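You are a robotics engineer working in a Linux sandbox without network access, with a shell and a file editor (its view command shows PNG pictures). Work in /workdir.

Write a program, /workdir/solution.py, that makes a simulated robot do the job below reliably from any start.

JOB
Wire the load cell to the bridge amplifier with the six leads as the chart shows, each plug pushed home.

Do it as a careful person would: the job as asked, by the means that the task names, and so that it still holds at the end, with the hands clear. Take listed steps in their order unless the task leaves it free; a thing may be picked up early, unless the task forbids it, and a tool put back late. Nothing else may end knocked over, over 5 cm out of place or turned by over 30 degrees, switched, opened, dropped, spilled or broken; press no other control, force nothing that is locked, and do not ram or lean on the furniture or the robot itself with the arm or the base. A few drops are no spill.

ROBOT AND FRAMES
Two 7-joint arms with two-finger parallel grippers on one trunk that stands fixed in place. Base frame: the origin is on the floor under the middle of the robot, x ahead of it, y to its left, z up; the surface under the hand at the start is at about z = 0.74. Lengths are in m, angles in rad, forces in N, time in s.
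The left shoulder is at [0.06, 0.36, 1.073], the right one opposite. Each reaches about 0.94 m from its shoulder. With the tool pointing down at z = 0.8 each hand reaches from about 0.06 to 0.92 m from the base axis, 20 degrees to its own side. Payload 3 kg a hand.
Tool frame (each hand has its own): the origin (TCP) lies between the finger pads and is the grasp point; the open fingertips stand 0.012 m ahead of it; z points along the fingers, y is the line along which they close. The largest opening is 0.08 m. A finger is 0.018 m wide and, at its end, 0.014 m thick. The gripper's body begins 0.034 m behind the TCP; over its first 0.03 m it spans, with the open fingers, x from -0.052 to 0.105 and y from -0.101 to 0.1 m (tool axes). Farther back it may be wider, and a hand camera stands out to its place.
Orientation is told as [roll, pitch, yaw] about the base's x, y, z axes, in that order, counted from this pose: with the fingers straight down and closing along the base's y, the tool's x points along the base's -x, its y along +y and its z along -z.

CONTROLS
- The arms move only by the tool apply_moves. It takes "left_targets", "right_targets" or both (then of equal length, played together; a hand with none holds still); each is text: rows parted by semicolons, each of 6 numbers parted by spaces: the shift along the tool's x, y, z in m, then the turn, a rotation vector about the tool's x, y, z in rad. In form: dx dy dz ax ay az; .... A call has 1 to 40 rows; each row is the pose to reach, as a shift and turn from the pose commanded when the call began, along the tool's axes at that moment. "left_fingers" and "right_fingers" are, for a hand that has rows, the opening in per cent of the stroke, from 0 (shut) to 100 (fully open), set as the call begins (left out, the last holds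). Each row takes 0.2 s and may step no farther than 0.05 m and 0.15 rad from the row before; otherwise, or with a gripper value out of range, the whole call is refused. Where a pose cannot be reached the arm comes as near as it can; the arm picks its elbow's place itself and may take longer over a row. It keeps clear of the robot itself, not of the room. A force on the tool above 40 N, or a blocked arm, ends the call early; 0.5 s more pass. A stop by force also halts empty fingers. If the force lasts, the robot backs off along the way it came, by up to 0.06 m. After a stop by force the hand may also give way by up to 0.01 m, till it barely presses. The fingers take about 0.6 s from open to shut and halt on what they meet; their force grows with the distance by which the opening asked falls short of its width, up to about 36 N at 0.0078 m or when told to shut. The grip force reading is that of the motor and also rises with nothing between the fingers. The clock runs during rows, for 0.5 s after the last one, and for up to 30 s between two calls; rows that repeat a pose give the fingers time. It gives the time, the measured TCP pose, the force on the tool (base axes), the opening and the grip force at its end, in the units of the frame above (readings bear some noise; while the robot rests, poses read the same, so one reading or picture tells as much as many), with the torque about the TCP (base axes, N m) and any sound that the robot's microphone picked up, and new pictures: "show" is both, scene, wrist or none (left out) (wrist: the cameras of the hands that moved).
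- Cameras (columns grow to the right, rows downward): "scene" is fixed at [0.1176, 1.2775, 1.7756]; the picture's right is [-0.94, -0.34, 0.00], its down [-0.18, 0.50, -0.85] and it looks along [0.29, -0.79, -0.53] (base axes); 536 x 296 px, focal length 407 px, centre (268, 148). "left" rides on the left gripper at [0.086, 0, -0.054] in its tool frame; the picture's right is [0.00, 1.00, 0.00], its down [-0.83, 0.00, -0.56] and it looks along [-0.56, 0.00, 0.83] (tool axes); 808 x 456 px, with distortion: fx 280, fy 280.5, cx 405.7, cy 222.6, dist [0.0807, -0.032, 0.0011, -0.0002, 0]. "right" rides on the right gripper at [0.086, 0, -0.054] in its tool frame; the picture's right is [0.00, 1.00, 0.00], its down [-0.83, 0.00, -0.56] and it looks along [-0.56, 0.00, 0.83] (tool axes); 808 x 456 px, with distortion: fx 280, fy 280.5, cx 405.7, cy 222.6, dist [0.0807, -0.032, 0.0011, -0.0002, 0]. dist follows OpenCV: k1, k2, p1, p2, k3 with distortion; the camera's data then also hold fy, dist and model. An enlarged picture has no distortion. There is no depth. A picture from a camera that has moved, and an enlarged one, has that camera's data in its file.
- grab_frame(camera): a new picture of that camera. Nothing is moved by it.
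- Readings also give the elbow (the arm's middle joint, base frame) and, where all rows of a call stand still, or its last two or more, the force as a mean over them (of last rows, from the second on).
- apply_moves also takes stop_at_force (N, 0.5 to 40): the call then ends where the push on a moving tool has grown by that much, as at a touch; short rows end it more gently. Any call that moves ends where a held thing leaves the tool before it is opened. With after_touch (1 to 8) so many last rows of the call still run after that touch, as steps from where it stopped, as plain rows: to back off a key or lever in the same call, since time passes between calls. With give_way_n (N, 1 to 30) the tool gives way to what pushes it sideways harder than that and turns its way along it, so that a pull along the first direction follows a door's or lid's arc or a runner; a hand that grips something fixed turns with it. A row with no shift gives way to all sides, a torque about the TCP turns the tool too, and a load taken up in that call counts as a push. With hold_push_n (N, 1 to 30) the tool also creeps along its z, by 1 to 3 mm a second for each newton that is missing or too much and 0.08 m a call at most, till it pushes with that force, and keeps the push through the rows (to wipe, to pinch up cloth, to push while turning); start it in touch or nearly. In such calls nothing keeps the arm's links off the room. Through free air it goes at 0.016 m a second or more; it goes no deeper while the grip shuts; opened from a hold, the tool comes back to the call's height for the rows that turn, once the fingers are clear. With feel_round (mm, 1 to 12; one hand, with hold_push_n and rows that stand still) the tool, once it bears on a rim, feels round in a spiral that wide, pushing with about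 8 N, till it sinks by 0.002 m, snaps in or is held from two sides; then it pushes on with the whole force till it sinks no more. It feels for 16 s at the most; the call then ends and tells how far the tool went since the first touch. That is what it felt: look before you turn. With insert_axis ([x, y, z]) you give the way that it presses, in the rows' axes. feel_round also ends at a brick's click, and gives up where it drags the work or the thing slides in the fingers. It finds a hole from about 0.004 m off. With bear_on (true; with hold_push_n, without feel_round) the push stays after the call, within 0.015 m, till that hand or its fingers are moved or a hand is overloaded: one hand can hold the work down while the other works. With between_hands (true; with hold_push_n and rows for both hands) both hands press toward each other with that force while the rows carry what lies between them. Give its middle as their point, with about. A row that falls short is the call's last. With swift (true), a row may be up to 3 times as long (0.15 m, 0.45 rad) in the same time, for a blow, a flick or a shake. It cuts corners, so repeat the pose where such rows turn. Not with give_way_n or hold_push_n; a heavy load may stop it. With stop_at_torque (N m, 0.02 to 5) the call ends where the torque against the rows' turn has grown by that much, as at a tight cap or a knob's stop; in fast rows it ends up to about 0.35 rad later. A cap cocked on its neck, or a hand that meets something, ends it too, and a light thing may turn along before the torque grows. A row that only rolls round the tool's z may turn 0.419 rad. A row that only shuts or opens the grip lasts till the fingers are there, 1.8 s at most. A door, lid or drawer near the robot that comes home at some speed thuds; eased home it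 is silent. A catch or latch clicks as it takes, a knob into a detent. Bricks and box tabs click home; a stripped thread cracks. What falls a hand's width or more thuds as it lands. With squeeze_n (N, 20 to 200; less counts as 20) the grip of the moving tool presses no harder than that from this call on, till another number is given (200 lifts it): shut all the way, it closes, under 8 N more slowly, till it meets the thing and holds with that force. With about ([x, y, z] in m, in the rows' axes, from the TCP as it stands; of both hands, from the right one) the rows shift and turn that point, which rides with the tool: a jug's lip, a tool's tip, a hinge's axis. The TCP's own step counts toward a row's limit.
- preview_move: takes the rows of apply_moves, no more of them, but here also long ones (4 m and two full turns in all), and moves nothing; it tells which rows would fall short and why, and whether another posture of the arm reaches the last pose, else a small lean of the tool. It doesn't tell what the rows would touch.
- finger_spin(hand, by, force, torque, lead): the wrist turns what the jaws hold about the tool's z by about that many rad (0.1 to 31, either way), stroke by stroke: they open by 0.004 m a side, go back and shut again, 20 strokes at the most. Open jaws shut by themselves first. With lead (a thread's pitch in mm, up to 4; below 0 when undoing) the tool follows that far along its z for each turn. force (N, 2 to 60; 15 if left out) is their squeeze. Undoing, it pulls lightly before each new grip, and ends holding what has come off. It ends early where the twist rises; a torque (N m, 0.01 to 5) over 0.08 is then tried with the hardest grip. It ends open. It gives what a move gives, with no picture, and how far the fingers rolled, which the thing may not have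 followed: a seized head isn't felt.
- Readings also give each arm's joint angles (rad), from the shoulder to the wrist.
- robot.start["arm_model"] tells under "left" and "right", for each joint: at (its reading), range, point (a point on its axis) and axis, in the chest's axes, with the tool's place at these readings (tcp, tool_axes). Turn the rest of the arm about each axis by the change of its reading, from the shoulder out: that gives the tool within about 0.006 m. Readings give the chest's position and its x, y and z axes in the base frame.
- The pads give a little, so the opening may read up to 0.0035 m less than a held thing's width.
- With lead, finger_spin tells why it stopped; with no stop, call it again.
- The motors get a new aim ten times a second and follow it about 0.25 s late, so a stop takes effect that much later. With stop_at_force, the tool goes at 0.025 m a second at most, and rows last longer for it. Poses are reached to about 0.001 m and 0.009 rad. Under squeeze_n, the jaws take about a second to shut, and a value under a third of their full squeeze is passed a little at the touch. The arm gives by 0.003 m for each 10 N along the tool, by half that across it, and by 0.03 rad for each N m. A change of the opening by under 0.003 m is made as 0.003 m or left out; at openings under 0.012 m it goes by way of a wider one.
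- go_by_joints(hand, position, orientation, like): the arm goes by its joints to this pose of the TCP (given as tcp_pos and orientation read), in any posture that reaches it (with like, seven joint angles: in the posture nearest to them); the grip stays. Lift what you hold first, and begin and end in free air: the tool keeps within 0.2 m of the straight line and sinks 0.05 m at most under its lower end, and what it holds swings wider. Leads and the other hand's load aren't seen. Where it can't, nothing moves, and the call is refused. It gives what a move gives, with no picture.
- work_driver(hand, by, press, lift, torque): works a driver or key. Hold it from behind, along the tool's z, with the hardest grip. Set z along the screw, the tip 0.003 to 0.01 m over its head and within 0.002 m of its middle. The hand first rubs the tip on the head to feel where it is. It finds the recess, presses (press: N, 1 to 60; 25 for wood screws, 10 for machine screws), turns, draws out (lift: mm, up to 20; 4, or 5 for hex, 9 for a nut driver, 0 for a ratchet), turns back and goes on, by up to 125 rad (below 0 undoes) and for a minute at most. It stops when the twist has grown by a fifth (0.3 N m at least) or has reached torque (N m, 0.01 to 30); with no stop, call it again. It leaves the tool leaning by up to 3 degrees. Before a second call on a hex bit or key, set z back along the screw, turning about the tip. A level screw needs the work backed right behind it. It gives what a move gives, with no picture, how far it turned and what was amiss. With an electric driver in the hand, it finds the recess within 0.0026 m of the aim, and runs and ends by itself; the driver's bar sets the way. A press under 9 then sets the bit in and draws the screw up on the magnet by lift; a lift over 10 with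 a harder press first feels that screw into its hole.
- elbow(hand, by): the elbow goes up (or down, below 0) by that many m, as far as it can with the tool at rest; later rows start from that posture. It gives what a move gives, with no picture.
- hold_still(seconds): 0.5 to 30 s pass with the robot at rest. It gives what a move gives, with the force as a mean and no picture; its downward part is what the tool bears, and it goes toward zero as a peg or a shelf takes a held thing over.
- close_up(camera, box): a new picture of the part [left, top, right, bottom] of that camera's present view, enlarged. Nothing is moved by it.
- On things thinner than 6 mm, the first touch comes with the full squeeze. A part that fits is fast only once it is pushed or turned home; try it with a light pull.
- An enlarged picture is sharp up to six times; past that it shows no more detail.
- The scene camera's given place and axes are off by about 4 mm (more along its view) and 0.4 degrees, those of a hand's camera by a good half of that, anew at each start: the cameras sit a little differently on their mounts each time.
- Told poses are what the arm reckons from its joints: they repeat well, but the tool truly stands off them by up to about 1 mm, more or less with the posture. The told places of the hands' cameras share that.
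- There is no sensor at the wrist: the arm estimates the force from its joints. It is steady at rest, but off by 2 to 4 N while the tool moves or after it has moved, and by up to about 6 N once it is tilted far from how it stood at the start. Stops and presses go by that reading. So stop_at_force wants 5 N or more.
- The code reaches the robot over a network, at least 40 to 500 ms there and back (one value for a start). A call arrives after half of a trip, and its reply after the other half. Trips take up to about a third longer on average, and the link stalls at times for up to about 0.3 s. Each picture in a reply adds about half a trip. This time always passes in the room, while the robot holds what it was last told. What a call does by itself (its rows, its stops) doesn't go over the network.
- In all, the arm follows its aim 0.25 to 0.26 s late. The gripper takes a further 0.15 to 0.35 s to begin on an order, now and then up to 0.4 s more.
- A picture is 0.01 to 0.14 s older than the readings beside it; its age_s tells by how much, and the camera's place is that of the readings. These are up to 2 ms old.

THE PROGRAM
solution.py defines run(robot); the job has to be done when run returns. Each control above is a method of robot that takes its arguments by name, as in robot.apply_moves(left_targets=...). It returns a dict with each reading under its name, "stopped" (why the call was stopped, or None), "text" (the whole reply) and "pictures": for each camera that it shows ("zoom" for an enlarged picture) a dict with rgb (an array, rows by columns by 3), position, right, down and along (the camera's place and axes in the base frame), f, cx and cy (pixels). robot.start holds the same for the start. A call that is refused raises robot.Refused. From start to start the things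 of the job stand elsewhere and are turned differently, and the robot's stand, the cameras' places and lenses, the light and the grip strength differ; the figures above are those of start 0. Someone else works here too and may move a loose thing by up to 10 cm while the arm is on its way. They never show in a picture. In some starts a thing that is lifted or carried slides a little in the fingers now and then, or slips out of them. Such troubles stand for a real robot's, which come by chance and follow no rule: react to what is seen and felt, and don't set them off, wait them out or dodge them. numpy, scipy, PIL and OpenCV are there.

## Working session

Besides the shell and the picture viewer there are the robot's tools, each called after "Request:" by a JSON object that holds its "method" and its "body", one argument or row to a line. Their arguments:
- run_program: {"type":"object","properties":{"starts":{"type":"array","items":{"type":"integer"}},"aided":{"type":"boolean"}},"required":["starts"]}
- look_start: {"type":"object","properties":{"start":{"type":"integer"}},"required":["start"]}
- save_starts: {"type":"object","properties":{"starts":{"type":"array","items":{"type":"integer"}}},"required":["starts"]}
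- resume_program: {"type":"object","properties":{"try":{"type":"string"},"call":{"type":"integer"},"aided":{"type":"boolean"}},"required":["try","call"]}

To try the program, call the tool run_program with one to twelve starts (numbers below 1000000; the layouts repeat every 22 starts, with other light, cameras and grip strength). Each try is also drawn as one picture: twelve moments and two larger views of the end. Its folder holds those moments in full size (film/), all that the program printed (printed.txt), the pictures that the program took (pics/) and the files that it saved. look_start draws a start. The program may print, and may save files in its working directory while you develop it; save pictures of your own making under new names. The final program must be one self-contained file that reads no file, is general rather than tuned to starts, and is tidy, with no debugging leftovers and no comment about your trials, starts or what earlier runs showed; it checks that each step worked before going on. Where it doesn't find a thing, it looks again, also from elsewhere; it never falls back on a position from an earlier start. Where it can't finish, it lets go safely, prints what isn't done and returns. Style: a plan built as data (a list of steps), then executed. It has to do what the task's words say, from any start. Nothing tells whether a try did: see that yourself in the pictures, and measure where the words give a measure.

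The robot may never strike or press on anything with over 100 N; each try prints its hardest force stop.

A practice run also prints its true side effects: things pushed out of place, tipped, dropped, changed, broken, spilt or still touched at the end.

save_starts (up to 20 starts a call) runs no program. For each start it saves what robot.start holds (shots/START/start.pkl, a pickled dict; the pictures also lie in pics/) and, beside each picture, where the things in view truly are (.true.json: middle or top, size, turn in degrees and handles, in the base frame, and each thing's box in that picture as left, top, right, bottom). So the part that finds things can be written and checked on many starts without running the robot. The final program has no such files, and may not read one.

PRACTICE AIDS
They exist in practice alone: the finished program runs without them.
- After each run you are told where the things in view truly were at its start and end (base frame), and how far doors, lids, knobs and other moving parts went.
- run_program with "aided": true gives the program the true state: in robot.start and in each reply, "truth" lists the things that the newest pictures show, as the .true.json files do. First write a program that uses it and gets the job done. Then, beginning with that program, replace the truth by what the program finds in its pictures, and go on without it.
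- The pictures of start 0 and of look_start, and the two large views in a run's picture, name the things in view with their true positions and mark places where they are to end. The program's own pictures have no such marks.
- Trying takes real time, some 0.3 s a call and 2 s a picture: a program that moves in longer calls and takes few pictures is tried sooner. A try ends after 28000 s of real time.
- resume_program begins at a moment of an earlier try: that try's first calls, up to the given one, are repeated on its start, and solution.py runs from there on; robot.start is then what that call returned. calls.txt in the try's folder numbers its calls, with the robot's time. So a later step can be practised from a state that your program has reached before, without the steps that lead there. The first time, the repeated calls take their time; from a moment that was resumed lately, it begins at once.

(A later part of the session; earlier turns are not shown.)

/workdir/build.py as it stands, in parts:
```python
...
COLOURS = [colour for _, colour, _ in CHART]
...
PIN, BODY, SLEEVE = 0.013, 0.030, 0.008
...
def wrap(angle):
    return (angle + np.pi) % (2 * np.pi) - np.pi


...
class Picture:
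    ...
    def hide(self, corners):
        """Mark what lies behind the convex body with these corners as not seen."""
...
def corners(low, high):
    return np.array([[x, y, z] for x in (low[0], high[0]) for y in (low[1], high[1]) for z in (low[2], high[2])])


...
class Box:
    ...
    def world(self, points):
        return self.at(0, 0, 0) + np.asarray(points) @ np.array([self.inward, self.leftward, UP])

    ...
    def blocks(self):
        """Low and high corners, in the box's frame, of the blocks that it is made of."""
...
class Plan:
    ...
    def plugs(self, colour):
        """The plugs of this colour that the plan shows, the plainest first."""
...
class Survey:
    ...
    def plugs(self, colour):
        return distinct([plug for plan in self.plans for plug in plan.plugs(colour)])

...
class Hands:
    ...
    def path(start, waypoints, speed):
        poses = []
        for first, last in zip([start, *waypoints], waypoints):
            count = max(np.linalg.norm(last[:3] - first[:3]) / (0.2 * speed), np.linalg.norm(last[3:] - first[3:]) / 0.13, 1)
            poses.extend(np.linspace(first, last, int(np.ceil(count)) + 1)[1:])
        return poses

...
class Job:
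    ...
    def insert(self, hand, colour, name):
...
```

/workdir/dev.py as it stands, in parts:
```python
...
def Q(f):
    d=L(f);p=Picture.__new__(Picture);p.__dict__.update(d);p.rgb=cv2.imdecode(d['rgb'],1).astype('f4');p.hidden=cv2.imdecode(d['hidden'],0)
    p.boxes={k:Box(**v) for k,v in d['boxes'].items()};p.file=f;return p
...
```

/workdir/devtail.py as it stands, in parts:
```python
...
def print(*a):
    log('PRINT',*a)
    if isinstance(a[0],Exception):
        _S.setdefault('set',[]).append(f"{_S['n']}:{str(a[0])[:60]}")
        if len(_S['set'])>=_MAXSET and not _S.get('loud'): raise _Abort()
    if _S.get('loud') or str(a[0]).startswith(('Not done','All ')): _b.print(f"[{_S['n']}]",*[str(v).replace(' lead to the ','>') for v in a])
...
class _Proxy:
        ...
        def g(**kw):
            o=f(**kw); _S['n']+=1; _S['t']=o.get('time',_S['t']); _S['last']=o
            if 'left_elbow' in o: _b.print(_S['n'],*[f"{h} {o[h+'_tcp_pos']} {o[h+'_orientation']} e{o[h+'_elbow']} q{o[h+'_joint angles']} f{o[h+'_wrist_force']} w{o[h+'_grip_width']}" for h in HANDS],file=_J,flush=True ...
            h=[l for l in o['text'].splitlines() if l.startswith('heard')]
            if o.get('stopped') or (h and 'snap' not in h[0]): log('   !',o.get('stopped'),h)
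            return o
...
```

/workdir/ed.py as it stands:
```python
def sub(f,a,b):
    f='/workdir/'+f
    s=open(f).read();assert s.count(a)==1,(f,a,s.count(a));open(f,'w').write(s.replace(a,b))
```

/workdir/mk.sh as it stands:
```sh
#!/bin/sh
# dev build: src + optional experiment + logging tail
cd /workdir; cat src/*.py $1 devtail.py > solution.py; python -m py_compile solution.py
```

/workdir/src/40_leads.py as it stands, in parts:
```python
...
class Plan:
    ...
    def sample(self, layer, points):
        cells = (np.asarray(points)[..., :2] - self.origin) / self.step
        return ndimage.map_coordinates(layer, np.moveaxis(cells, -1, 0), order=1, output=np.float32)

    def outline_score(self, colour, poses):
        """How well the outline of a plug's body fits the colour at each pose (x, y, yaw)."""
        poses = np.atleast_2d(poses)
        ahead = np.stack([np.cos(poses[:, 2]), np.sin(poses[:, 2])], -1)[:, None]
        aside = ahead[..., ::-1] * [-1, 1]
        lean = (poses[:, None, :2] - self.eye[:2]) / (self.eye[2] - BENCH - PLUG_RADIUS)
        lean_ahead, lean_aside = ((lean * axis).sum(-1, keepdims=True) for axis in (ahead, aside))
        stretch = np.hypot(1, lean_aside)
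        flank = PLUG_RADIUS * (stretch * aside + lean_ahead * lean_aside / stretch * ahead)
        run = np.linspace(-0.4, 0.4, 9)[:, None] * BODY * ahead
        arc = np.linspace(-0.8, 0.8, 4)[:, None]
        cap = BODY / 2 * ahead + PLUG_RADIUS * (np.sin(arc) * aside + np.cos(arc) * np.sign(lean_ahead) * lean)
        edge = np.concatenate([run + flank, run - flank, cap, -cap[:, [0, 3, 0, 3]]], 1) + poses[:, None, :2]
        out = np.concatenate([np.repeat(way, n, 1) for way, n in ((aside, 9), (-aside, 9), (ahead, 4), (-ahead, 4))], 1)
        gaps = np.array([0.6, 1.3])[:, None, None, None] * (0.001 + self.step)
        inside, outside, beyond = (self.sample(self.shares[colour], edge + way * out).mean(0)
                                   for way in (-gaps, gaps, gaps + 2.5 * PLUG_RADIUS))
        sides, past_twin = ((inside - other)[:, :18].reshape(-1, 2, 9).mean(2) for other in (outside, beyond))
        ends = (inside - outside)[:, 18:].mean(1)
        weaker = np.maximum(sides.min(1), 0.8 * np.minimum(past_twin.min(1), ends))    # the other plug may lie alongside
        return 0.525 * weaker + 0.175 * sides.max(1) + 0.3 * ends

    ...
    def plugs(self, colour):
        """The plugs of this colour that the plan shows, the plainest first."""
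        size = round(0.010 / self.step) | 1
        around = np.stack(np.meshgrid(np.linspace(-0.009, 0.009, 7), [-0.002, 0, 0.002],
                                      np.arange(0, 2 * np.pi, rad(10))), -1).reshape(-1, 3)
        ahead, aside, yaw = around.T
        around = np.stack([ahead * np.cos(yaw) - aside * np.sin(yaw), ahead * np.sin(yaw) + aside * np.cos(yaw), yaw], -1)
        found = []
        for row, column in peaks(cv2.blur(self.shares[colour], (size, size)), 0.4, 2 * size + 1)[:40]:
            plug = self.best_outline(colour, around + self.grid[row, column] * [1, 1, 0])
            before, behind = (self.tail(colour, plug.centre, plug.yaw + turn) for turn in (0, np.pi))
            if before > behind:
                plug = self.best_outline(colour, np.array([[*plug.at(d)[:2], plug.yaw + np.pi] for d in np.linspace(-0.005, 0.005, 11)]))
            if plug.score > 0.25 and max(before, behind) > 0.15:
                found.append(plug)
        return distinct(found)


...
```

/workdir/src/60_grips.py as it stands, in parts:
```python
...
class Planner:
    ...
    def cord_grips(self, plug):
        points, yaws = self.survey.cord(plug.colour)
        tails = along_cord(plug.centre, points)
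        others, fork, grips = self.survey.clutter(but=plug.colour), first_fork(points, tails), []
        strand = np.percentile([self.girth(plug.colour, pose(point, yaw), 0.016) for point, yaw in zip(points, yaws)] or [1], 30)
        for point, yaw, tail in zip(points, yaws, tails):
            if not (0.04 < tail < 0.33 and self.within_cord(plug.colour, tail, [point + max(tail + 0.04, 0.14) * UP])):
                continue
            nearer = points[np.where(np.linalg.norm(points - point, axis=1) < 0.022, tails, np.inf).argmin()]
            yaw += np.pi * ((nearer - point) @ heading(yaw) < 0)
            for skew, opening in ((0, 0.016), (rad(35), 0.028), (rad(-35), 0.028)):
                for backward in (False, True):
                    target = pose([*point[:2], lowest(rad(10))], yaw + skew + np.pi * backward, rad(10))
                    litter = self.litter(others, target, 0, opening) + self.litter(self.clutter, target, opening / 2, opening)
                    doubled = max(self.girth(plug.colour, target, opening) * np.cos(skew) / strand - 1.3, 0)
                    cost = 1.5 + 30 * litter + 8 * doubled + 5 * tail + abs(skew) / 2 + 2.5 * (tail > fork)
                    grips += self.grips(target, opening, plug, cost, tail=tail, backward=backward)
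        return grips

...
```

View /workdir/view/a.png

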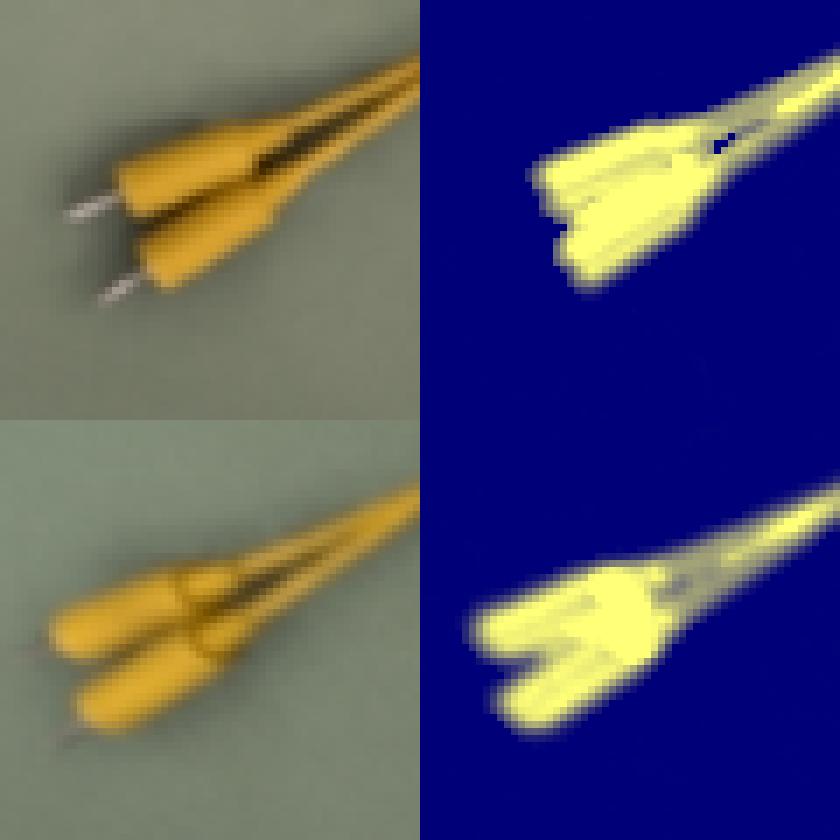

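```bash
cd /workdir && cp -r src src_v9a && cat > /tmp/e.py <<'E'
import sys;sys.path.insert(0,'/workdir')
from ed import sub
sub('src/40_leads.py','''        weaker = np.maximum(sides.min(1), 0.8 * np.minimum(past_twin.min(1), ends))    # the other plug may lie alongside
        return 0.525 * weaker + 0.175 * sides.max(1) + 0.3 * ends''','''        sleeve = self.sample(self.shares[colour], poses[:, :2] - (BODY / 2 + SLEEVE) * ahead[:, 0])
        paired = 0.8 * np.min([*past_twin.T, sides.max(1), ends, sleeve], 0)      # the other plug may lie alongside
        return 0.525 * np.maximum(sides.min(1), paired) + 0.175 * sides.max(1) + 0.3 * ends''')
sub('src/40_leads.py','''[-0.002, 0, 0.002],''','''[-0.006, -0.002, 0, 0.002, 0.006],''')
sub('src/60_grips.py','''or [1], 30)''','''or [1], 15)''')
E
python /tmp/e.py && python /tmp/tw.py
```

```text
[<yellow 0.433,0.176 117d s0.46>, <yellow 0.445,0.183 114d s0.44>, <yellow 0.462,0.139 -60d s0.40>, <yellow 0.492,0.088 -71d s0.33>, <yellow 0.528,0.022 127d s0.28>, <yellow 0.536,0.033 160d s0.27>]
<right 0.478,0.113 123d/10 cost 1.89 tail 0.08 >
<left 0.478,0.113 -57d/10 cost 1.89 tail 0.08 back>
<right 0.478,0.111 122d/10 cost 1.89 tail 0.08 >
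<left 0.478,0.111 -58d/10 cost 1.89 tail 0.08 back>
[ 3.0675  3.3728  3.4804  4.2537  5.8755  7.2767 13.7871]
[<yellow 0.425,-0.014 -111d s0.68>, <yellow 0.402,0.004 -142d s0.66>, <yellow 0.455,0.065 -108d s0.36>, <yellow 0.436,0.034 -119d s0.31>, <yellow 0.495,0.127 -136d s0.28>]
<left 0.488,0.170 -65d/10 cost 5.01 tail 0.20 >
<right 0.488,0.170 115d/10 cost 5.01 tail 0.20 back>
<right 0.491,0.164 118d/10 cost 5.02 tail 0.20 back>
<left 0.488,0.170 -65d/10 cost 5.02 tail 0.20 >
[2.8301 2.8915 2.934  3.951  5.367  6.1257 9.3321]
[<black 0.537,-0.037 80d s0.66>, <black 0.542,-0.070 34d s0.41>, <black 0.490,-0.101 -173d s0.36>, <black 0.410,-0.137 -93d s0.30>, <black 0.420,-0.152 -72d s0.28>, <black 0.412,-0.190 159d s0.28>]
<right 0.535,-0.046 100d/30 cost 0.74 tail 0.00 >
<right 0.535,-0.046 80d/30 cost 0.76 tail 0.00 >
<left 0.537,-0.037 -100d/0 cost 1.00 tail 0.00 back>
<left 0.537,-0.037 -100d/25 cost 1.00 tail 0.00 back>
[1.6826 1.7695 1.8619 2.2182 2.6197 3.7488 6.3354]
[<red 0.616,0.184 73d s0.58>]
<right 0.614,0.176 53d/30 cost 3.47 tail 0.00 >
<left 0.614,0.176 53d/30 cost 3.50 tail 0.00 >
<left 0.605,0.143 -113d/10 cost 4.22 tail 0.04 back>
<left 0.657,0.174 4d/10 cost 4.22 tail 0.04 back>
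[2.9563 3.0129 3.0351 3.1233 3.2889 3.4033 7.694 ]
```

View /workdir/view/a.png

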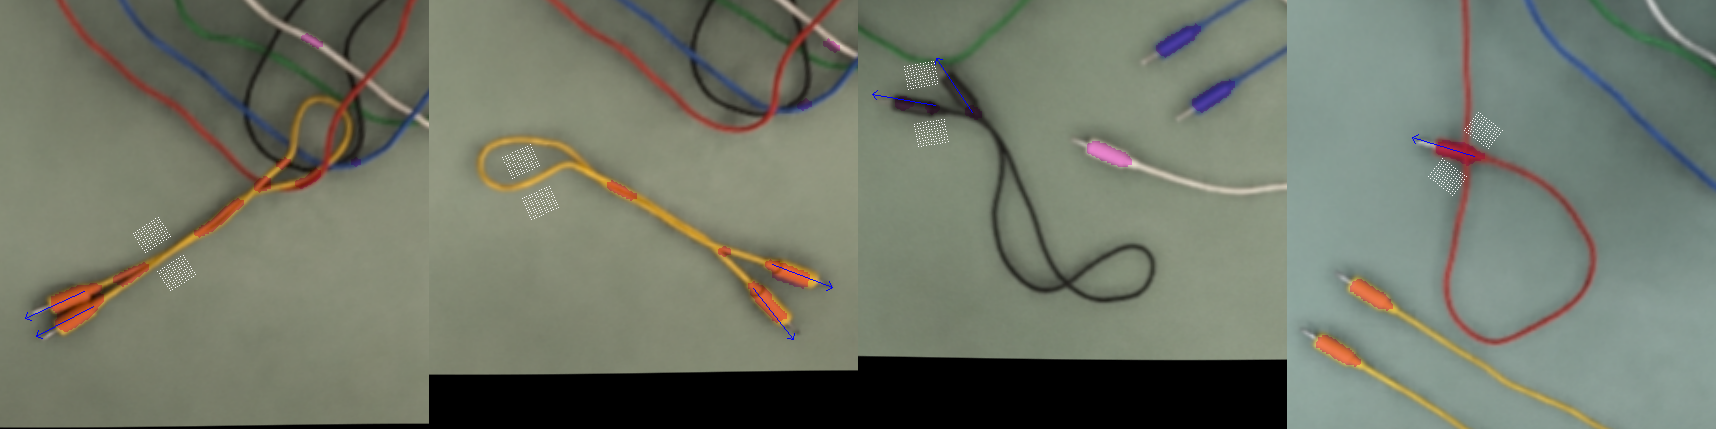

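```bash
cd /workdir && nproc && cat > /tmp/reg.py <<'E'
import sys,glob,pickle
sys.path.insert(0,'/workdir')
import dev
from dev import *
old={'__name__':'dev'}
exec(compile(''.join(open(f).read() for f in sorted(glob.glob('/workdir/src_v7/[1-4]*.py'))),'old','exec'),old)
from multiprocessing import Pool
fs=sorted(glob.glob('/workdir/runs/054_*/p*plans_l.pk'))[::9]
def one(f):
    n=int(f.split('/')[-1][1:5]);g=glob.glob(f.rsplit('/',1)[0]+f'/p{n+1:04d}_plans_r.pk')
    if not g: return []
    ps=[Q(f),Q(g[0])]
    for p in ps:
        for box in p.boxes.values():
            for low, high in box.blocks(): p.hide(box.world(corners(low - 0.001, high + 0.001)))
    out=[]
    res=[]
    for PL,SV in ((old['Plan'],old['Survey']),(Plan,Survey)):
        sv=SV([PL(p,(0.62,0.0),(0.36,0.72),0.0015) for p in ps])
        res.append({c:[q for q in sv.plugs(c) if q.score>.33][:2-sum(k==c for k,_ in ps[0].seated)] for c in COLOURS})
    tot=0
    for c in COLOURS:
        a,b=res[0][c],res[1][c];tot+=len(b)
        same=len(a)==len(b) and all(any(np.linalg.norm(p.centre-q.centre)<0.003 and abs(wrap(p.yaw-q.yaw))<0.1 for q in b) for p in a)
        if not same: out.append((f[14:-11],c,[(p.centre[:2].round(3).tolist(),int(np.degrees(p.yaw)),round(float(p.score),2)) for p in a],b,{tuple(t['centre'][:2]) for p in ps for t in p.truth or [] if t['name']==c+' plug'}))
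    return [tot]+out
with Pool(4) as P_: R=P_.map(one,fs)
print(len(fs),sum(r[0] for r in R if r))
for r in R:
    for o in r[1:]: print(*o)
E
time python /tmp/reg.py
```

```text
2
38 269
054_start120/p0414 yellow [([0.46, 0.141], -59, 0.4), ([0.504, 0.072], 134, 0.37)] [<yellow 0.433,0.176 117d s0.45>, <yellow 0.445,0.183 115d s0.45>] {(0.446, 0.184), (0.432, 0.179)}
real	0m38.432s
user	1m8.266s
sys	0m5.103s
```

```bash
cd /workdir && ./mk.sh
```

```text
(no output)
```

Request:
{"method": "run_program", "body": {
  "starts": [132,135,137,141,142,143,144,147,149,151,152,153],
  "aided": true
}}

```text
start 132: the program ran to its end; ended at 1200 s after 487 calls; force stops 0; side effects: none; picture: runs/060_start132/film.png
truly, at the start (base frame, m): red lead middle [0.766, 0.161, 0.742]; red plug middle [0.667, 0.263, 0.746], turned 41.0 degrees; red plug middle [0.705, 0.289, 0.746], turned -150.0 degrees; blue lead middle [0.507, -0.464, 0.742]; blue plug middle [0.511, -0.322, 0.746], turned 7.0 degrees; blue plug middle [0.557, -0.331, 0.746], turned 165.0 degrees; green lead middle [0.547, -0.172, 0.743]; green plug middle [0.506, -0.036, 0.746], turned 9.0 degrees; green plug middle [0.551, -0.032, 0.746], turned 8.0 degrees; white lead middle [0.683, -0.475, 0.742]; white plug middle [0.645, -0.339, 0.746], turned -178.0 degrees; white plug middle [0.691, -0.334, 0.746], turned -180.0 degrees; yellow lead middle [0.593, 0.114, 0.742]; yellow plug middle [0.553, 0.25, 0.746], turned 169.0 degrees; yellow plug middle [0.598, 0.255, 0.746], turned 15.0 degrees; black lead middle [0.607, -0.149, 0.742]
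truly, at the end (base frame, m): red lead middle [0.619, 0.019, 0.757]; red plug middle [0.738, 0.164, 0.78], turned -88.0 degrees; red plug middle [0.736, -0.11, 0.78], turned -79.0 degrees; blue lead middle [0.627, -0.031, 0.758]; blue plug middle [0.738, 0.127, 0.78], turned -86.0 degrees; blue plug middle [0.74, -0.184, 0.78], turned -76.0 degrees; green lead middle [0.644, -0.091, 0.756]; green plug middle [0.738, 0.09, 0.78], turned -87.0 degrees; green plug middle [0.744, -0.258, 0.78], turned -87.0 degrees; white lead middle [0.641, -0.126, 0.757]; white plug middle [0.739, 0.053, 0.78], turned -86.0 degrees; white plug middle [0.746, -0.295, 0.78], turned -82.0 degrees; yellow lead middle [0.65, -0.114, 0.764]; yellow plug middle [0.74, 0.016, 0.78], turned -87.0 degrees; yellow plug middle [0.743, -0.221, 0.78], turned -87.0 degrees; black lead middle [0.607, -0.081, 0.751]
[486] All twelve plugs are home.
12 seated 12 0 None

start 135: the program ran to its end; ended at 1363 s after 574 calls; force stops 0; side effects: none; picture: runs/060_start135/film.png
truly, at the start (base frame, m): red lead middle [0.819, 0.136, 0.742]; red plug middle [0.748, 0.258, 0.746], turned 23.0 degrees; red plug middle [0.791, 0.275, 0.746], turned -163.0 degrees; blue lead middle [0.57, -0.404, 0.742]; blue plug middle [0.504, -0.279, 0.746], turned 162.0 degrees; blue plug middle [0.547, -0.264, 0.746], turned 9.0 degrees; green lead middle [0.697, -0.157, 0.742]; green plug middle [0.639, -0.027, 0.746], turned -168.0 degrees; green plug middle [0.684, -0.015, 0.746], turned -166.0 degrees; white lead middle [0.696, -0.382, 0.742]; white plug middle [0.609, -0.27, 0.746], turned -155.0 degrees; white plug middle [0.649, -0.248, 0.746], turned -157.0 degrees;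 yellow lead middle [0.636, 0.208, 0.742]; yellow plug middle [0.567, 0.324, 0.746], turned -153.0 degrees; yellow plug middle [0.605, 0.349, 0.746], turned 38.0 degrees; black lead middle [0.533, -0.183, 0.742]
truly, at the end (base frame, m): red lead middle [0.608, -0.011, 0.757]; red plug middle [0.711, 0.131, 0.78], turned -73.0 degrees; red plug middle [0.749, -0.129, 0.78], turned 83.0 degrees; blue lead middle [0.616, -0.06, 0.756]; blue plug middle [0.717, 0.095, 0.78], turned -75.0 degrees; blue plug middle [0.743, -0.202, 0.78], turned -95.0 degrees; green lead middle [0.623, -0.112, 0.758]; green plug middle [0.726, 0.059, 0.78], turned 100.0 degrees; green plug middle [0.735, -0.276, 0.78], turned 80.0 degrees; white lead middle [0.625, -0.147, 0.754]; white plug middle [0.732, 0.022, 0.78], turned 99.0 degrees; white plug middle [0.731, -0.313, 0.78], turned -61.0 degrees; yellow lead middle [0.63, -0.128, 0.76]; yellow plug middle [0.739, -0.239, 0.78], turned -94.0 degrees; yellow plug middle [0.74, -0.014, 0.78], turned 100.0 degrees; black lead middle [0.612, -0.108, 0.754]
[573] All twelve plugs are home.
12 seated 12 0 None

start 137: the program ran to its end; ended at 1393 s after 583 calls; force stops 1, the hardest at 40 N; side effects: none; picture: runs/060_start137/film.png
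truly, at the start (base frame, m): red lead middle [0.825, 0.226, 0.775]; red plug middle [0.797, 0.349, 0.746], turned 7.0 degrees; red plug middle [0.844, 0.354, 0.746], turned -175.0 degrees; blue lead middle [0.696, -0.447, 0.744]; blue plug middle [0.601, -0.34, 0.746], turned 15.0 degrees; blue plug middle [0.64, -0.319, 0.746], turned 22.0 degrees; green lead middle [0.773, -0.098, 0.742]; green plug middle [0.696, 0.021, 0.746], turned -159.0 degrees; green plug middle [0.738, 0.039, 0.746], turned -161.0 degrees; white lead middle [0.67, -0.39, 0.743]; white plug middle [0.675, -0.246, 0.746], turned 161.0 degrees; white plug middle [0.721, -0.262, 0.746], turned 7.0 degrees; yellow lead middle [0.647, 0.161, 0.742]; yellow plug middle [0.578, 0.284, 0.746], turned -172.0 degrees; yellow plug middle [0.621, 0.3, 0.746], turned 26.0 degrees; black lead middle [0.623, -0.14, 0.742]
truly, at the end (base frame, m): red lead middle [0.698, 0.025, 0.76]; red plug middle [0.787, 0.151, 0.78], turned -92.0 degrees; red plug middle [0.789, -0.118, 0.779], turned 86.0 degrees; blue lead middle [0.676, -0.04, 0.757]; blue plug middle [0.785, 0.114, 0.78], turned -91.0 degrees; blue plug middle [0.784, -0.192, 0.78], turned -93.0 degrees; green lead middle [0.678, -0.09, 0.76]; green plug middle [0.785, 0.077, 0.78], turned 87.0 degrees; green plug middle [0.777, -0.266, 0.78], turned 83.0 degrees; white lead middle [0.677, -0.127, 0.754]; white plug middle [0.783, 0.04, 0.78], turned -89.0 degrees; white plug middle [0.774, -0.303, 0.78], turned 83.0 degrees; yellow lead middle [0.657, -0.106, 0.756]; yellow plug middle [0.782, 0.004, 0.78], turned -91.0 degrees; yellow plug middle [0.78, -0.229, 0.78], turned -92.0 degrees; black lead middle [0.65, -0.095, 0.754]
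[583] All twelve plugs are home.
12 seated 12 0 None

start 141: the program ran to its end; ended at 1147 s after 500 calls; force stops 0; side effects: none; picture: runs/060_start141/film.png
truly, at the start (base frame, m): red lead middle [0.685, 0.271, 0.742]; red plug middle [0.725, 0.408, 0.746], turned -5.0 degrees; red plug middle [0.766, 0.387, 0.746], turned 151.0 degrees; blue lead middle [0.449, -0.44, 0.742]; blue plug middle [0.511, -0.312, 0.746], turned -16.0 degrees; blue plug middle [0.549, -0.338, 0.746], turned 142.0 degrees; green lead middle [0.699, -0.146, 0.742]; green plug middle [0.639, -0.018, 0.746], turned -167.0 degrees; green plug middle [0.683, -0.005, 0.746], turned -167.0 degrees; white lead middle [0.643, -0.403, 0.742]; white plug middle [0.622, -0.263, 0.746], turned 175.0 degrees; white plug middle [0.668, -0.263, 0.746], turned 174.0 degrees; yellow lead middle [0.554, 0.25, 0.742]; yellow plug middle [0.585, 0.389, 0.746], turned 146.0 degrees; yellow plug middle [0.628, 0.372, 0.746], turned -16.0 degrees; black lead middle [0.536, -0.205, 0.742]
truly, at the end (base frame, m): red lead middle [0.616, 0.039, 0.754]; red plug middle [0.741, 0.157, 0.78], turned -86.0 degrees; red plug middle [0.739, -0.091, 0.78], turned 77.0 degrees; blue lead middle [0.615, -0.015, 0.757]; blue plug middle [0.742, 0.12, 0.78], turned -85.0 degrees; blue plug middle [0.726, -0.164, 0.78], turned 78.0 degrees; green lead middle [0.654, -0.1, 0.77]; green plug middle [0.742, 0.083, 0.78], turned 90.0 degrees; green plug middle [0.713, -0.237, 0.78], turned 80.0 degrees; white lead middle [0.615, -0.103, 0.755]; white plug middle [0.742, 0.046, 0.78], turned -89.0 degrees; white plug middle [0.706, -0.273, 0.78], turned -96.0 degrees; yellow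 lead middle [0.604, -0.081, 0.756]; yellow plug middle [0.743, 0.009, 0.78], turned -88.0 degrees; yellow plug middle [0.72, -0.2, 0.78], turned -97.0 degrees; black lead middle [0.602, -0.076, 0.754]
[499] All twelve plugs are home.
12 seated 12 0 None

start 142: the program ran to its end; ended at 1054 s after 482 calls; force stops 0; side effects: none; picture: runs/060_start142/film.png
truly, at the start (base frame, m): red lead middle [0.576, 0.152, 0.743]; red plug middle [0.564, 0.293, 0.746], turned -3.0 degrees; red plug middle [0.611, 0.289, 0.746], turned 0.0 degrees; blue lead middle [0.634, -0.349, 0.742]; blue plug middle [0.54, -0.244, 0.746], turned 35.0 degrees; blue plug middle [0.579, -0.219, 0.746], turned -151.0 degrees; green lead middle [0.682, -0.053, 0.742]; green plug middle [0.631, 0.079, 0.746], turned -174.0 degrees; green plug middle [0.676, 0.088, 0.746], turned -176.0 degrees; white lead middle [0.72, -0.366, 0.742]; white plug middle [0.644, -0.246, 0.746], turned -162.0 degrees; white plug middle [0.687, -0.228, 0.746], turned -163.0 degrees; yellow lead middle [0.545, 0.168, 0.744]; yellow plug middle [0.452, 0.278, 0.746], turned -149.0 degrees; yellow plug middle [0.493, 0.298, 0.746], turned -151.0 degrees; black lead middle [0.545, -0.139, 0.742]
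truly, at the end (base frame, m): red lead middle [0.613, 0.049, 0.762]; red plug middle [0.696, 0.201, 0.78], turned -79.0 degrees; red plug middle [0.745, -0.067, 0.78], turned -90.0 degrees; blue lead middle [0.611, -0.006, 0.758]; blue plug middle [0.702, 0.165, 0.78], turned -76.0 degrees; blue plug middle [0.746, -0.141, 0.78], turned 89.0 degrees; green lead middle [0.627, -0.054, 0.755]; green plug middle [0.709, 0.128, 0.78], turned -80.0 degrees; green plug middle [0.746, -0.215, 0.78], turned 87.0 degrees; white lead middle [0.657, -0.087, 0.764]; white plug middle [0.745, -0.252, 0.78], turned -89.0 degrees; white plug middle [0.715, 0.092, 0.78], turned 97.0 degrees; yellow lead middle [0.61, -0.049, 0.765]; yellow plug middle [0.723, 0.056, 0.78], turned -80.0 degrees; yellow plug middle [0.746, -0.178, 0.78], turned 89.0 degrees; black lead middle [0.626, -0.061, 0.763]
[482] All twelve plugs are home.
12 seated 12 0 ['30:the white lead is not where it was seen']

start 143: the program ran to its end; ended at 1149 s after 511 calls; force stops 0; side effects: none; picture: runs/060_start143/film.png
truly, at the start (base frame, m): red lead middle [0.803, 0.136, 0.742]; red plug middle [0.781, 0.276, 0.746], turned 152.0 degrees; red plug middle [0.828, 0.276, 0.746], turned 177.0 degrees; blue lead middle [0.608, -0.385, 0.742]; blue plug middle [0.56, -0.251, 0.746], turned 46.0 degrees; blue plug middle [0.605, -0.243, 0.746], turned -172.0 degrees; green lead middle [0.615, -0.146, 0.742]; green plug middle [0.674, -0.017, 0.746], turned 142.0 degrees; green plug middle [0.713, -0.043, 0.746], turned 139.0 degrees; white lead middle [0.737, -0.466, 0.742]; white plug middle [0.681, -0.335, 0.746], turned -170.0 degrees; white plug middle [0.726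, -0.324, 0.746], turned -172.0 degrees; yellow lead middle [0.734, 0.235, 0.742]; yellow plug middle [0.696, 0.363, 0.746], turned -166.0 degrees; yellow plug middle [0.739, 0.38, 0.746], turned 25.0 degrees; black lead middle [0.581, -0.227, 0.744]
truly, at the end (base frame, m): red lead middle [0.675, 0.017, 0.757]; red plug middle [0.788, 0.153, 0.78], turned -89.0 degrees; red plug middle [0.802, -0.121, 0.78], turned 84.0 degrees; blue lead middle [0.678, -0.039, 0.759]; blue plug middle [0.787, 0.116, 0.78], turned -90.0 degrees; blue plug middle [0.796, -0.194, 0.78], turned -94.0 degrees; green lead middle [0.691, -0.1, 0.759]; green plug middle [0.784, 0.079, 0.78], turned -93.0 degrees; green plug middle [0.79, -0.268, 0.78], turned 83.0 degrees; white lead middle [0.681, -0.129, 0.761]; white plug middle [0.783, 0.042, 0.78], turned -91.0 degrees; white plug middle [0.786, -0.305, 0.78], turned 83.0 degrees; yellow lead middle [0.663, -0.098, 0.76]; yellow plug middle [0.781, 0.005, 0.78], turned 88.0 degrees; yellow plug middle [0.793, -0.231, 0.78], turned 83.0 degrees; black lead middle [0.655, -0.095, 0.754]
[510] All twelve plugs are home.
12 seated 12 0 None

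start 144: the program ran to its end; ended at 1012 s after 463 calls; force stops 0; side effects: none; picture: runs/060_start144/film.png
truly, at the start (base frame, m): red lead middle [0.68, 0.246, 0.742]; red plug middle [0.718, 0.343, 0.746], turned 99.0 degrees; red plug middle [0.762, 0.356, 0.746], turned -167.0 degrees; blue lead middle [0.508, -0.306, 0.742]; blue plug middle [0.528, -0.166, 0.746], turned 2.0 degrees; blue plug middle [0.572, -0.18, 0.746], turned 159.0 degrees; green lead middle [0.593, -0.039, 0.742]; green plug middle [0.621, 0.1, 0.746], turned 156.0 degrees; green plug middle [0.664, 0.084, 0.746], turned 154.0 degrees; white lead middle [0.669, -0.417, 0.742]; white plug middle [0.687, -0.277, 0.746], turned 159.0 degrees; white plug middle [0.731, -0.29, 0.746], turned 158.0 degrees; yellow lead middle [0.541, 0.219, 0.742]; yellow plug middle [0.446, 0.324, 0.746], turned -161.0 degrees; yellow plug middle [0.485, 0.349, 0.746], turned 39.0 degrees; black lead middle [0.406, -0.095, 0.742]
truly, at the end (base frame, m): red lead middle [0.632, 0.067, 0.759]; red plug middle [0.74, -0.028, 0.78], turned -95.0 degrees; red plug middle [0.693, 0.236, 0.78], turned 107.0 degrees; blue lead middle [0.603, 0.037, 0.756]; blue plug middle [0.703, 0.2, 0.78], turned -71.0 degrees; blue plug middle [0.733, -0.101, 0.78], turned 2.0 degrees; green lead middle [0.613, -0.011, 0.754]; green plug middle [0.711, 0.164, 0.78], turned -74.0 degrees; green plug middle [0.726, -0.175, 0.78], turned -77.0 degrees; white lead middle [0.616, -0.048, 0.756]; white plug middle [0.722, 0.129, 0.78], turned -72.0 degrees; white plug middle [0.722, -0.212, 0.78], turned -87.0 degrees; yellow lead middle [0.603, -0.029, 0.759]; yellow plug middle [0.73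, 0.093, 0.78], turned -77.0 degrees; yellow plug middle [0.73, -0.138, 0.78], turned -93.0 degrees; black lead middle [0.603, -0.015, 0.758]
[462] All twelve plugs are home.
12 seated 12 0 None

start 147: the program ran to its end; ended at 1321 s after 598 calls; force stops 2, the hardest at 40 N; side effects: none; picture: runs/060_start147/film.png
truly, at the start (base frame, m): red lead middle [0.667, 0.253, 0.742]; red plug middle [0.623, 0.388, 0.746], turned 28.0 degrees; red plug middle [0.669, 0.395, 0.746], turned -175.0 degrees; blue lead middle [0.622, -0.348, 0.742]; blue plug middle [0.536, -0.236, 0.746], turned 47.0 degrees; blue plug middle [0.577, -0.214, 0.746], turned -155.0 degrees; green lead middle [0.694, -0.118, 0.742]; green plug middle [0.616, 0.001, 0.746], turned -160.0 degrees; green plug middle [0.658, 0.019, 0.746], turned -161.0 degrees; white lead middle [0.792, -0.451, 0.742]; white plug middle [0.705, -0.339, 0.746], turned -155.0 degrees; white plug middle [0.746, -0.317, 0.746], turned -157.0 degrees; yellow lead middle [0.456, 0.15, 0.742]; yellow plug middle [0.507, 0.282, 0.746], turned 138.0 degrees; yellow plug middle [0.547, 0.259, 0.746], turned -25.0 degrees; black lead middle [0.573, -0.063, 0.742]
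truly, at the end (base frame, m): red lead middle [0.596, 0.032, 0.758]; red plug middle [0.694, 0.183, 0.78], turned -76.0 degrees; red plug middle [0.739, -0.059, 0.78], turned -84.0 degrees; blue lead middle [0.603, -0.011, 0.757]; blue plug middle [0.702, 0.147, 0.78], turned -63.0 degrees; blue plug middle [0.74, -0.133, 0.78], turned 85.0 degrees; green lead middle [0.617, -0.067, 0.762]; green plug middle [0.71, 0.111, 0.78], turned 96.0 degrees; green plug middle [0.742, -0.207, 0.78], turned 86.0 degrees; white lead middle [0.621, -0.095, 0.756]; white plug middle [0.718, 0.075, 0.78], turned -75.0 degrees; white plug middle [0.742, -0.244, 0.78], turned 86.0 degrees; yellow lead middle [0.605, -0.08, 0.756]; yellow plug middle [0.725, 0.038, 0.78], turned -75.0 degrees; yellow plug middle [0.741, -0.17, 0.78], turned -85.0 degrees; black lead middle [0.602, -0.053, 0.753]
[597] All twelve plugs are home.
12 seated 12 0 ['50:the red lead still runs under the cell', '552:the green lead did not come up freely']

start 149: the program ran to its end; ended at 1238 s after 503 calls; force stops 0; side effects: none; picture: runs/060_start149/film.png
truly, at the start (base frame, m): red lead middle [0.697, 0.223, 0.742]; red plug middle [0.68, 0.358, 0.746], turned 53.0 degrees; red plug middle [0.726, 0.365, 0.746], turned -174.0 degrees; blue lead middle [0.645, -0.25, 0.743]; blue plug middle [0.606, -0.113, 0.746], turned 34.0 degrees; blue plug middle [0.652, -0.108, 0.746], turned -112.0 degrees; green lead middle [0.69, -0.1, 0.742]; green plug middle [0.636, -0.028, 0.746], turned -156.0 degrees; green plug middle [0.677, -0.007, 0.746], turned -158.0 degrees; white lead middle [0.749, -0.343, 0.742]; white plug middle [0.648, -0.243, 0.746], turned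 -80.0 degrees; white plug middle [0.685, -0.216, 0.746], turned -152.0 degrees; yellow lead middle [0.489, 0.149, 0.742]; yellow plug middle [0.539, 0.282, 0.746], turned 138.0 degrees; yellow plug middle [0.579, 0.259, 0.746], turned -24.0 degrees; black lead middle [0.524, -0.158, 0.742]
truly, at the end (base frame, m): red lead middle [0.623, 0.052, 0.761]; red plug middle [0.722, 0.209, 0.78], turned -80.0 degrees; red plug middle [0.751, -0.046, 0.78], turned 87.0 degrees; blue lead middle [0.625, 0.016, 0.755]; blue plug middle [0.726, 0.172, 0.78], turned -85.0 degrees; blue plug middle [0.748, -0.12, 0.78], turned 85.0 degrees; green lead middle [0.648, -0.045, 0.756]; green plug middle [0.728, 0.135, 0.78], turned -84.0 degrees; green plug middle [0.744, -0.194, 0.78], turned -38.0 degrees; white lead middle [0.631, -0.078, 0.757]; white plug middle [0.731, 0.098, 0.78], turned 91.0 degrees; white plug middle [0.742, -0.231, 0.78], turned 86.0 degrees; yellow lead middle [0.637, -0.059, 0.769]; yellow plug middle [0.733, 0.061, 0.78], turned -83.0 degrees; yellow plug middle [0.746, -0.157, 0.78], turned 87.0 degrees; black lead middle [0.608, -0.033, 0.755]
[502] All twelve plugs are home.
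12 seated 12 0 None

start 151: the program ran to its end; ended at 1437 s after 614 calls; force stops 0; side effects: none; picture: runs/060_start151/film.png
truly, at the start (base frame, m): red lead middle [0.762, 0.12, 0.742]; red plug middle [0.757, 0.262, 0.746], turned 169.0 degrees; red plug middle [0.802, 0.256, 0.746], turned 168.0 degrees; blue lead middle [0.475, -0.449, 0.742]; blue plug middle [0.499, -0.309, 0.746], turned -1.0 degrees; blue plug middle [0.543, -0.324, 0.746], turned 158.0 degrees; green lead middle [0.648, -0.212, 0.742]; green plug middle [0.658, -0.071, 0.746], turned 171.0 degrees; green plug middle [0.702, -0.082, 0.746], turned 147.0 degrees; white lead middle [0.602, -0.494, 0.742]; white plug middle [0.615, -0.353, 0.746], turned 160.0 degrees; white plug middle [0.66, -0.364, 0.746], turned 158.0 degrees; yellow lead middle [0.548, 0.099, 0.742]; yellow plug middle [0.447, 0.199, 0.746], turned -156.0 degrees; yellow plug middle [0.485, 0.226, 0.746], turned 42.0 degrees; black lead middle [0.644, -0.263, 0.744]
truly, at the end (base frame, m): red lead middle [0.6, -0.053, 0.76]; red plug middle [0.723, 0.092, 0.78], turned -89.0 degrees; red plug middle [0.716, -0.178, 0.78], turned 97.0 degrees; blue lead middle [0.613, -0.1, 0.756]; blue plug middle [0.723, 0.055, 0.78], turned -88.0 degrees; blue plug middle [0.725, -0.252, 0.78], turned -81.0 degrees; green lead middle [0.63, -0.155, 0.756]; green plug middle [0.723, 0.018, 0.78], turned -90.0 degrees; green plug middle [0.734, -0.325, 0.78], turned -74.0 degrees; white lead middle [0.631, -0.198, 0.756]; white plug middle [0.722, -0.019, 0.78], turned -86.0 degrees; white plug middle [0.739, -0.362, 0.78], turned -80.0 degrees; yellow lead middle [0.601, -0.182, 0.757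]; yellow plug middle [0.721, -0.056, 0.78], turned -89.0 degrees; yellow plug middle [0.729, -0.288, 0.78], turned -82.0 degrees; black lead middle [0.597, -0.147, 0.757]
[612] All twelve plugs are home.
12 seated 12 0 ['400:the yellow lead is not where it was seen']

start 152: the program ran to its end; ended at 1044 s after 495 calls; force stops 0; side effects: lc blue lead is still touched; lc yellow lead is still touched; picture: runs/060_start152/film.png
truly, at the start (base frame, m): red lead middle [0.767, 0.082, 0.742]; red plug middle [0.669, 0.185, 0.746], turned -152.0 degrees; red plug middle [0.707, 0.21, 0.746], turned -149.0 degrees; blue lead middle [0.602, -0.387, 0.742]; blue plug middle [0.546, -0.256, 0.746], turned 33.0 degrees; blue plug middle [0.591, -0.245, 0.746], turned -169.0 degrees; green lead middle [0.732, -0.122, 0.742]; green plug middle [0.696, 0.015, 0.746], turned -179.0 degrees; green plug middle [0.742, 0.019, 0.746], turned 179.0 degrees; white lead middle [0.698, -0.419, 0.742]; white plug middle [0.663, -0.282, 0.746], turned -179.0 degrees; white plug middle [0.709, -0.278, 0.746], turned 180.0 degrees; yellow lead middle [0.598, 0.161, 0.742]; yellow plug middle [0.503, 0.265, 0.746], turned -159.0 degrees; yellow plug middle [0.541, 0.291, 0.746], turned 39.0 degrees; black lead middle [0.597, -0.113, 0.742]
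truly, at the end (base frame, m): red lead middle [0.74, 0.024, 0.771]; red plug middle [0.627, 0.018, 0.746], turned -45.0 degrees; red plug middle [0.647, -0.053, 0.748], turned -58.0 degrees; blue lead middle [0.665, -0.026, 0.759]; blue plug middle [0.788, 0.117, 0.78], turned 88.0 degrees; blue plug middle [0.776, -0.18, 0.78], turned -98.0 degrees; green lead middle [0.675, -0.085, 0.754]; green plug middle [0.789, 0.08, 0.78], turned 81.0 degrees; green plug middle [0.765, -0.253, 0.78], turned -90.0 degrees; white lead middle [0.678, -0.114, 0.757]; white plug middle [0.789, 0.043, 0.78], turned 78.0 degrees; white plug middle [0.758, -0.29, 0.78], turned 79.0 degrees; yellow lead middle [0.654, -0.086, 0.763]; yellow plug middle [0.789, 0.006, 0.78], turned -88.0 degrees; yellow plug middle [0.77, -0.217, 0.78], turned -94.0 degrees; black lead middle [0.652, -0.076, 0.754]
ABORT
10 seated 10 0 ['415:the red lead did not come up freely', '433:the red lead did not come up freely', '442:the red lead is not where it was seen', '451:the red lead is not where it was seen', '469:the red lead did not come up freely', '482:the fingers did not close on the red lead alone', '495:the fingers did not close on the red lead alone']

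start 153: the program ran to its end; ended at 1543 s after 707 calls; force stops 0; side effects: lc green lead is still touched; picture: runs/060_start153/film.png
truly, at the start (base frame, m): red lead middle [0.79, 0.085, 0.742]; red plug middle [0.742, 0.218, 0.746], turned 16.0 degrees; red plug middle [0.788, 0.226, 0.746], turned -176.0 degrees; blue lead middle [0.552, -0.339, 0.742]; blue plug middle [0.505, -0.206, 0.746], turned 29.0 degrees; blue plug middle [0.551, -0.197, 0.746], turned -173.0 degrees; green lead middle [0.657, -0.162, 0.742]; green plug middle [0.626, -0.023, 0.746], turned 177.0 degrees; green plug middle [0.672, -0.02, 0.746], turned 174.0 degrees; white lead middle [0.645, -0.443, 0.743]; white plug middle [0.626, -0.303, 0.746], turned -172.0 degrees; white plug middle [0.672, -0.304, 0.746], turned 167.0 degrees; yellow lead middle [0.468, 0.131, 0.742]; yellow plug middle [0.506, 0.268, 0.746], turned 143.0 degrees; yellow plug middle [0.548, 0.248, 0.746], turned -19.0 degrees; black lead middle [0.63, -0.283, 0.743]
truly, at the end (base frame, m): red lead middle [0.596, -0.077, 0.761]; red plug middle [0.736, -0.173, 0.78], turned 74.0 degrees; red plug middle [0.695, 0.081, 0.78], turned 103.0 degrees; blue lead middle [0.598, -0.108, 0.754]; blue plug middle [0.702, 0.045, 0.78], turned -74.0 degrees; blue plug middle [0.726, -0.246, 0.78], turned -92.0 degrees; green lead middle [0.568, -0.1, 0.784]; green plug middle [0.709, 0.009, 0.78], turned -78.0 degrees; green plug middle [0.566, -0.153, 0.759], turned 55.0 degrees; white lead middle [0.624, -0.183, 0.765]; white plug middle [0.718, -0.027, 0.78], turned 100.0 degrees; white plug middle [0.71, -0.356, 0.78], turned -94.0 degrees; yellow lead middle [0.606,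 -0.187, 0.758]; yellow plug middle [0.725, -0.063, 0.78], turned -76.0 degrees; yellow plug middle [0.72, -0.283, 0.78], turned -94.0 degrees; black lead middle [0.605, -0.145, 0.766]
ABORT
11 seated 11 0 ['246:the black plug did not go home', '315:the green lead did not come up freely', '328:the fingers did not close on the green lead alone', '350:the green lead is not where it was seen', '367:the green lead did not come up freely', '690:a move was stopped: stopped in row 10 (right hand): the held', '707:the green lead did not come up freely']
```

```bash
cd /workdir && cp -r src src_v9; grep -v -E "^\[[0-9]+ [0-9]+s\] (lie|  push|landing)" runs/060_start152/log.txt | cut -c1-220; cat sheet.py
```

```text
[12 10s] order ['green', 'white', 'black', 'red', 'blue', 'yellow']
[15 13s] draw out [<red 0.669,0.182 123d s0.70>, <red 0.707,0.208 121d s0.68>] <left 0.669,0.182 -57d/0 cost 1.00 tail 0.00 back> [0.3946 0.4891] [0.4114 0.4472] [-0.0129 -0.0277  0.006 ] 1
[30 64s] drawn True [-0.0001 -0.0003  0.0023  0.0002 -0.002  -0.005 ] [0.  0.5 0.7] [-9.2 -1.4 -0.9]
[50 100s] order ['green', 'white', 'black', 'blue', 'yellow', 'red']
[62 112s] green [<green 0.696,0.008 97d s0.78>, <green 0.742,0.012 97d s0.77>]
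[62 112s] direct cell <right 0.698,-0.001 77d/30 cost 1.58 tail 0.00 > 
[72 150s] box cell [ 0.0008 -0.0021  0.001 ] -0.4272
[95 191s] green [<green 0.690,-0.017 -24d s0.74>]
[95 191s] direct amplifier <right 0.682,-0.013 -44d/30 cost 0.78 tail 0.00 > 
[128 251s] white [<white 0.708,-0.284 88d s0.80>, <white 0.662,-0.288 91d s0.78>]
[128 251s] direct cell <right 0.662,-0.297 71d/30 cost 0.70 tail 0.00 > 
[159 331s] white [<white 0.625,-0.029 -64d s0.87>]
[159 331s] relocate <left 0.605,0.012 -64d/10 cost 1.73 tail 0.05 >
[172 358s] white [<white 0.593,0.032 -37d s0.84>]
[172 358s] direct amplifier <right 0.586,0.038 -37d/30 cost 0.11 tail 0.00 > 
[203 420s] untwist left [ 0.5201  0.4697  1.1007 -0.001  -0.      0.    ]
[208 429s] black [<black 0.547,0.016 100d s0.77>, <black 0.663,-0.015 103d s0.64>]
[208 429s] direct cell <right 0.549,0.008 100d/30 cost 0.00 tail 0.00 > 
[238 504s] black [<black 0.563,-0.121 -64d s0.81>]
[238 504s] direct amplifier <right 0.559,-0.113 -64d/30 cost 0.51 tail 0.00 > 
[267 560s] untwist left [ 0.52    0.4696  1.0999 -0.003   0.004  -0.004 ]
[272 567s] blue [<blue 0.590,-0.250 103d s0.72>, <blue 0.545,-0.260 103d s0.72>]
[272 567s] direct amplifier <right 0.592,-0.259 103d/30 cost 0.00 tail 0.00 > 
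[308 659s] blue [<blue 0.551,0.001 83d s0.72>]
[308 659s] direct cell <left 0.550,-0.008 63d/30 cost 1.46 tail 0.00 > 
[316 678s] box cell [-0.0009  0.0029 -0.0012] 0.3192
[341 720s] yellow [<yellow 0.502,0.263 124d s0.69>, <yellow 0.541,0.288 127d s0.67>]
[341 720s] direct cell <right 0.508,0.256 124d/30 cost 0.88 tail 0.00 > 
[351 771s] box cell [ 0.0007 -0.0025  0.001 ] -0.6643
[372 807s] yellow [<yellow 0.560,-0.164 -83d s0.69>]
[372 807s] direct amplifier <right 0.559,-0.155 -83d/30 cost 0.87 tail 0.00 > 
[405 873s] red [<red 0.647,-0.045 -157d s0.68>, <red 0.637,0.007 -139d s0.67>]
[405 873s] relocate <left 0.710,0.051 10d/10 cost 3.33 tail 0.09 back>
[411 887s]    ! stopped in row 3 (left hand): the force on the tool changed by as much as was asked; the commanded pose now lies on the row's line, as far along as the tool got []
[415 892s] PRINT the red lead did not come up freely
[416 896s] untwist left [ 0.5188  0.4703  1.0996  0.007   0.003  -0.004 ]
[420 904s] box cell [-0.0022  0.0023 -0.001 ] 0.7224
[420 904s] inspect 10 10 10 0
[423 907s] red [<red 0.629,0.017 -153d s0.74>, <red 0.649,-0.048 -150d s0.73>]
[423 907s] relocate <left 0.725,0.051 -4d/10 cost 2.95 tail 0.10 back>
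[429 922s]    ! stopped in row 3 (left hand): the force on the tool changed by as much as was asked; the commanded pose now lies on the row's line, as far along as the tool got []
[433 928s] PRINT the red lead did not come up freely
[437 935s] box cell [ 0.0026 -0.0001 -0.0006] 0.2624
[437 935s] inspect 10 10 10 0
[440 938s] red [<red 0.630,0.018 -137d s0.76>, <red 0.657,-0.051 -141d s0.72>]
[440 938s] direct amplifier <left 0.637,0.024 -117d/30 cost 7.25 tail 0.00 > 
[442 945s] PRINT the red lead is not where it was seen
[446 953s] inspect 10 10 10 0
[449 956s] red [<red 0.630,0.018 -136d s0.77>, <red 0.658,-0.050 -143d s0.70>]
[449 956s] direct amplifier <left 0.636,0.024 -116d/30 cost 8.75 tail 0.00 > 
[451 963s] PRINT the red lead is not where it was seen
[452 967s] untwist left [ 0.5206  0.4707  1.0989  0.     -0.003  -0.003 ]
[456 975s] inspect 10 10 10 0
[459 978s] red [<red 0.631,0.018 -136d s0.78>, <red 0.658,-0.052 -141d s0.70>]
[459 978s] relocate <right 0.721,0.000 16d/10 cost 8.90 tail 0.08 back>
[465 993s]    ! stopped in row 3 (right hand): the force on the tool changed by as much as was asked; the commanded pose now lies on the row's line, as far along as the tool got []
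[469 1000s] PRINT the red lead did not come up freely
[473 1007s] inspect 10 10 10 0
[476 1010s] red [<red 0.629,0.018 -137d s0.74>, <red 0.648,-0.046 -138d s0.69>]
[476 1010s] relocate <left 0.725,0.057 0d/10 cost 3.55 tail 0.11 back>
[482 1021s] PRINT the fingers did not close on the red lead alone
[486 1030s] inspect 10 10 10 0
[489 1032s] red [<red 0.628,0.018 -137d s0.73>, <red 0.649,-0.052 -139d s0.66>]
[489 1032s] relocate <left 0.710,0.058 -1d/10 cost 3.90 tail 0.10 back>
[495 1044s] PRINT the fingers did not close on the red lead alone
[495 1044s] real 2833.0145 cpu 42.4393
from dev import *
# usage: sheet.py run [first last] : plan views of the surveys of a try
run=sys.argv[1];lo,hi=(int(sys.argv[2]),int(sys.argv[3])) if len(sys.argv)>2 else (0,9999)
res=float(sys.argv[4]) if len(sys.argv)>4 else 0.0024
fs=[f for f in sorted(glob.glob(f'runs/{run}/p*plans_*.pk')) if lo<=int(f.split('/')[-1][1:5])<=hi]
X,Y=np.meshgrid(np.arange(0.90,0.32,-res),np.arange(0.52,-0.52,-res),indexing='ij');G=np.stack([X,Y,X*0+0.745],-1)
ims=[]
for a,b in zip(fs,fs[1:]):
    if not (a.endswith('l.pk') and b.endswith('r.pk')): continue
    m=np.where((Y>0)[...,None],Q(a).sample(G),Q(b).sample(G)).astype('u1').copy()
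    cv2.putText(m,b.split('/')[-1][1:5],(5,20),0,0.6,(255,0,255),2);ims.append(m)
show(ims[:20],min(len(ims),int(1750/ims[0].shape[1])))
```

```bash
cd /workdir && python sheet.py 060_start152 0 430
```

```text
(no output)
```

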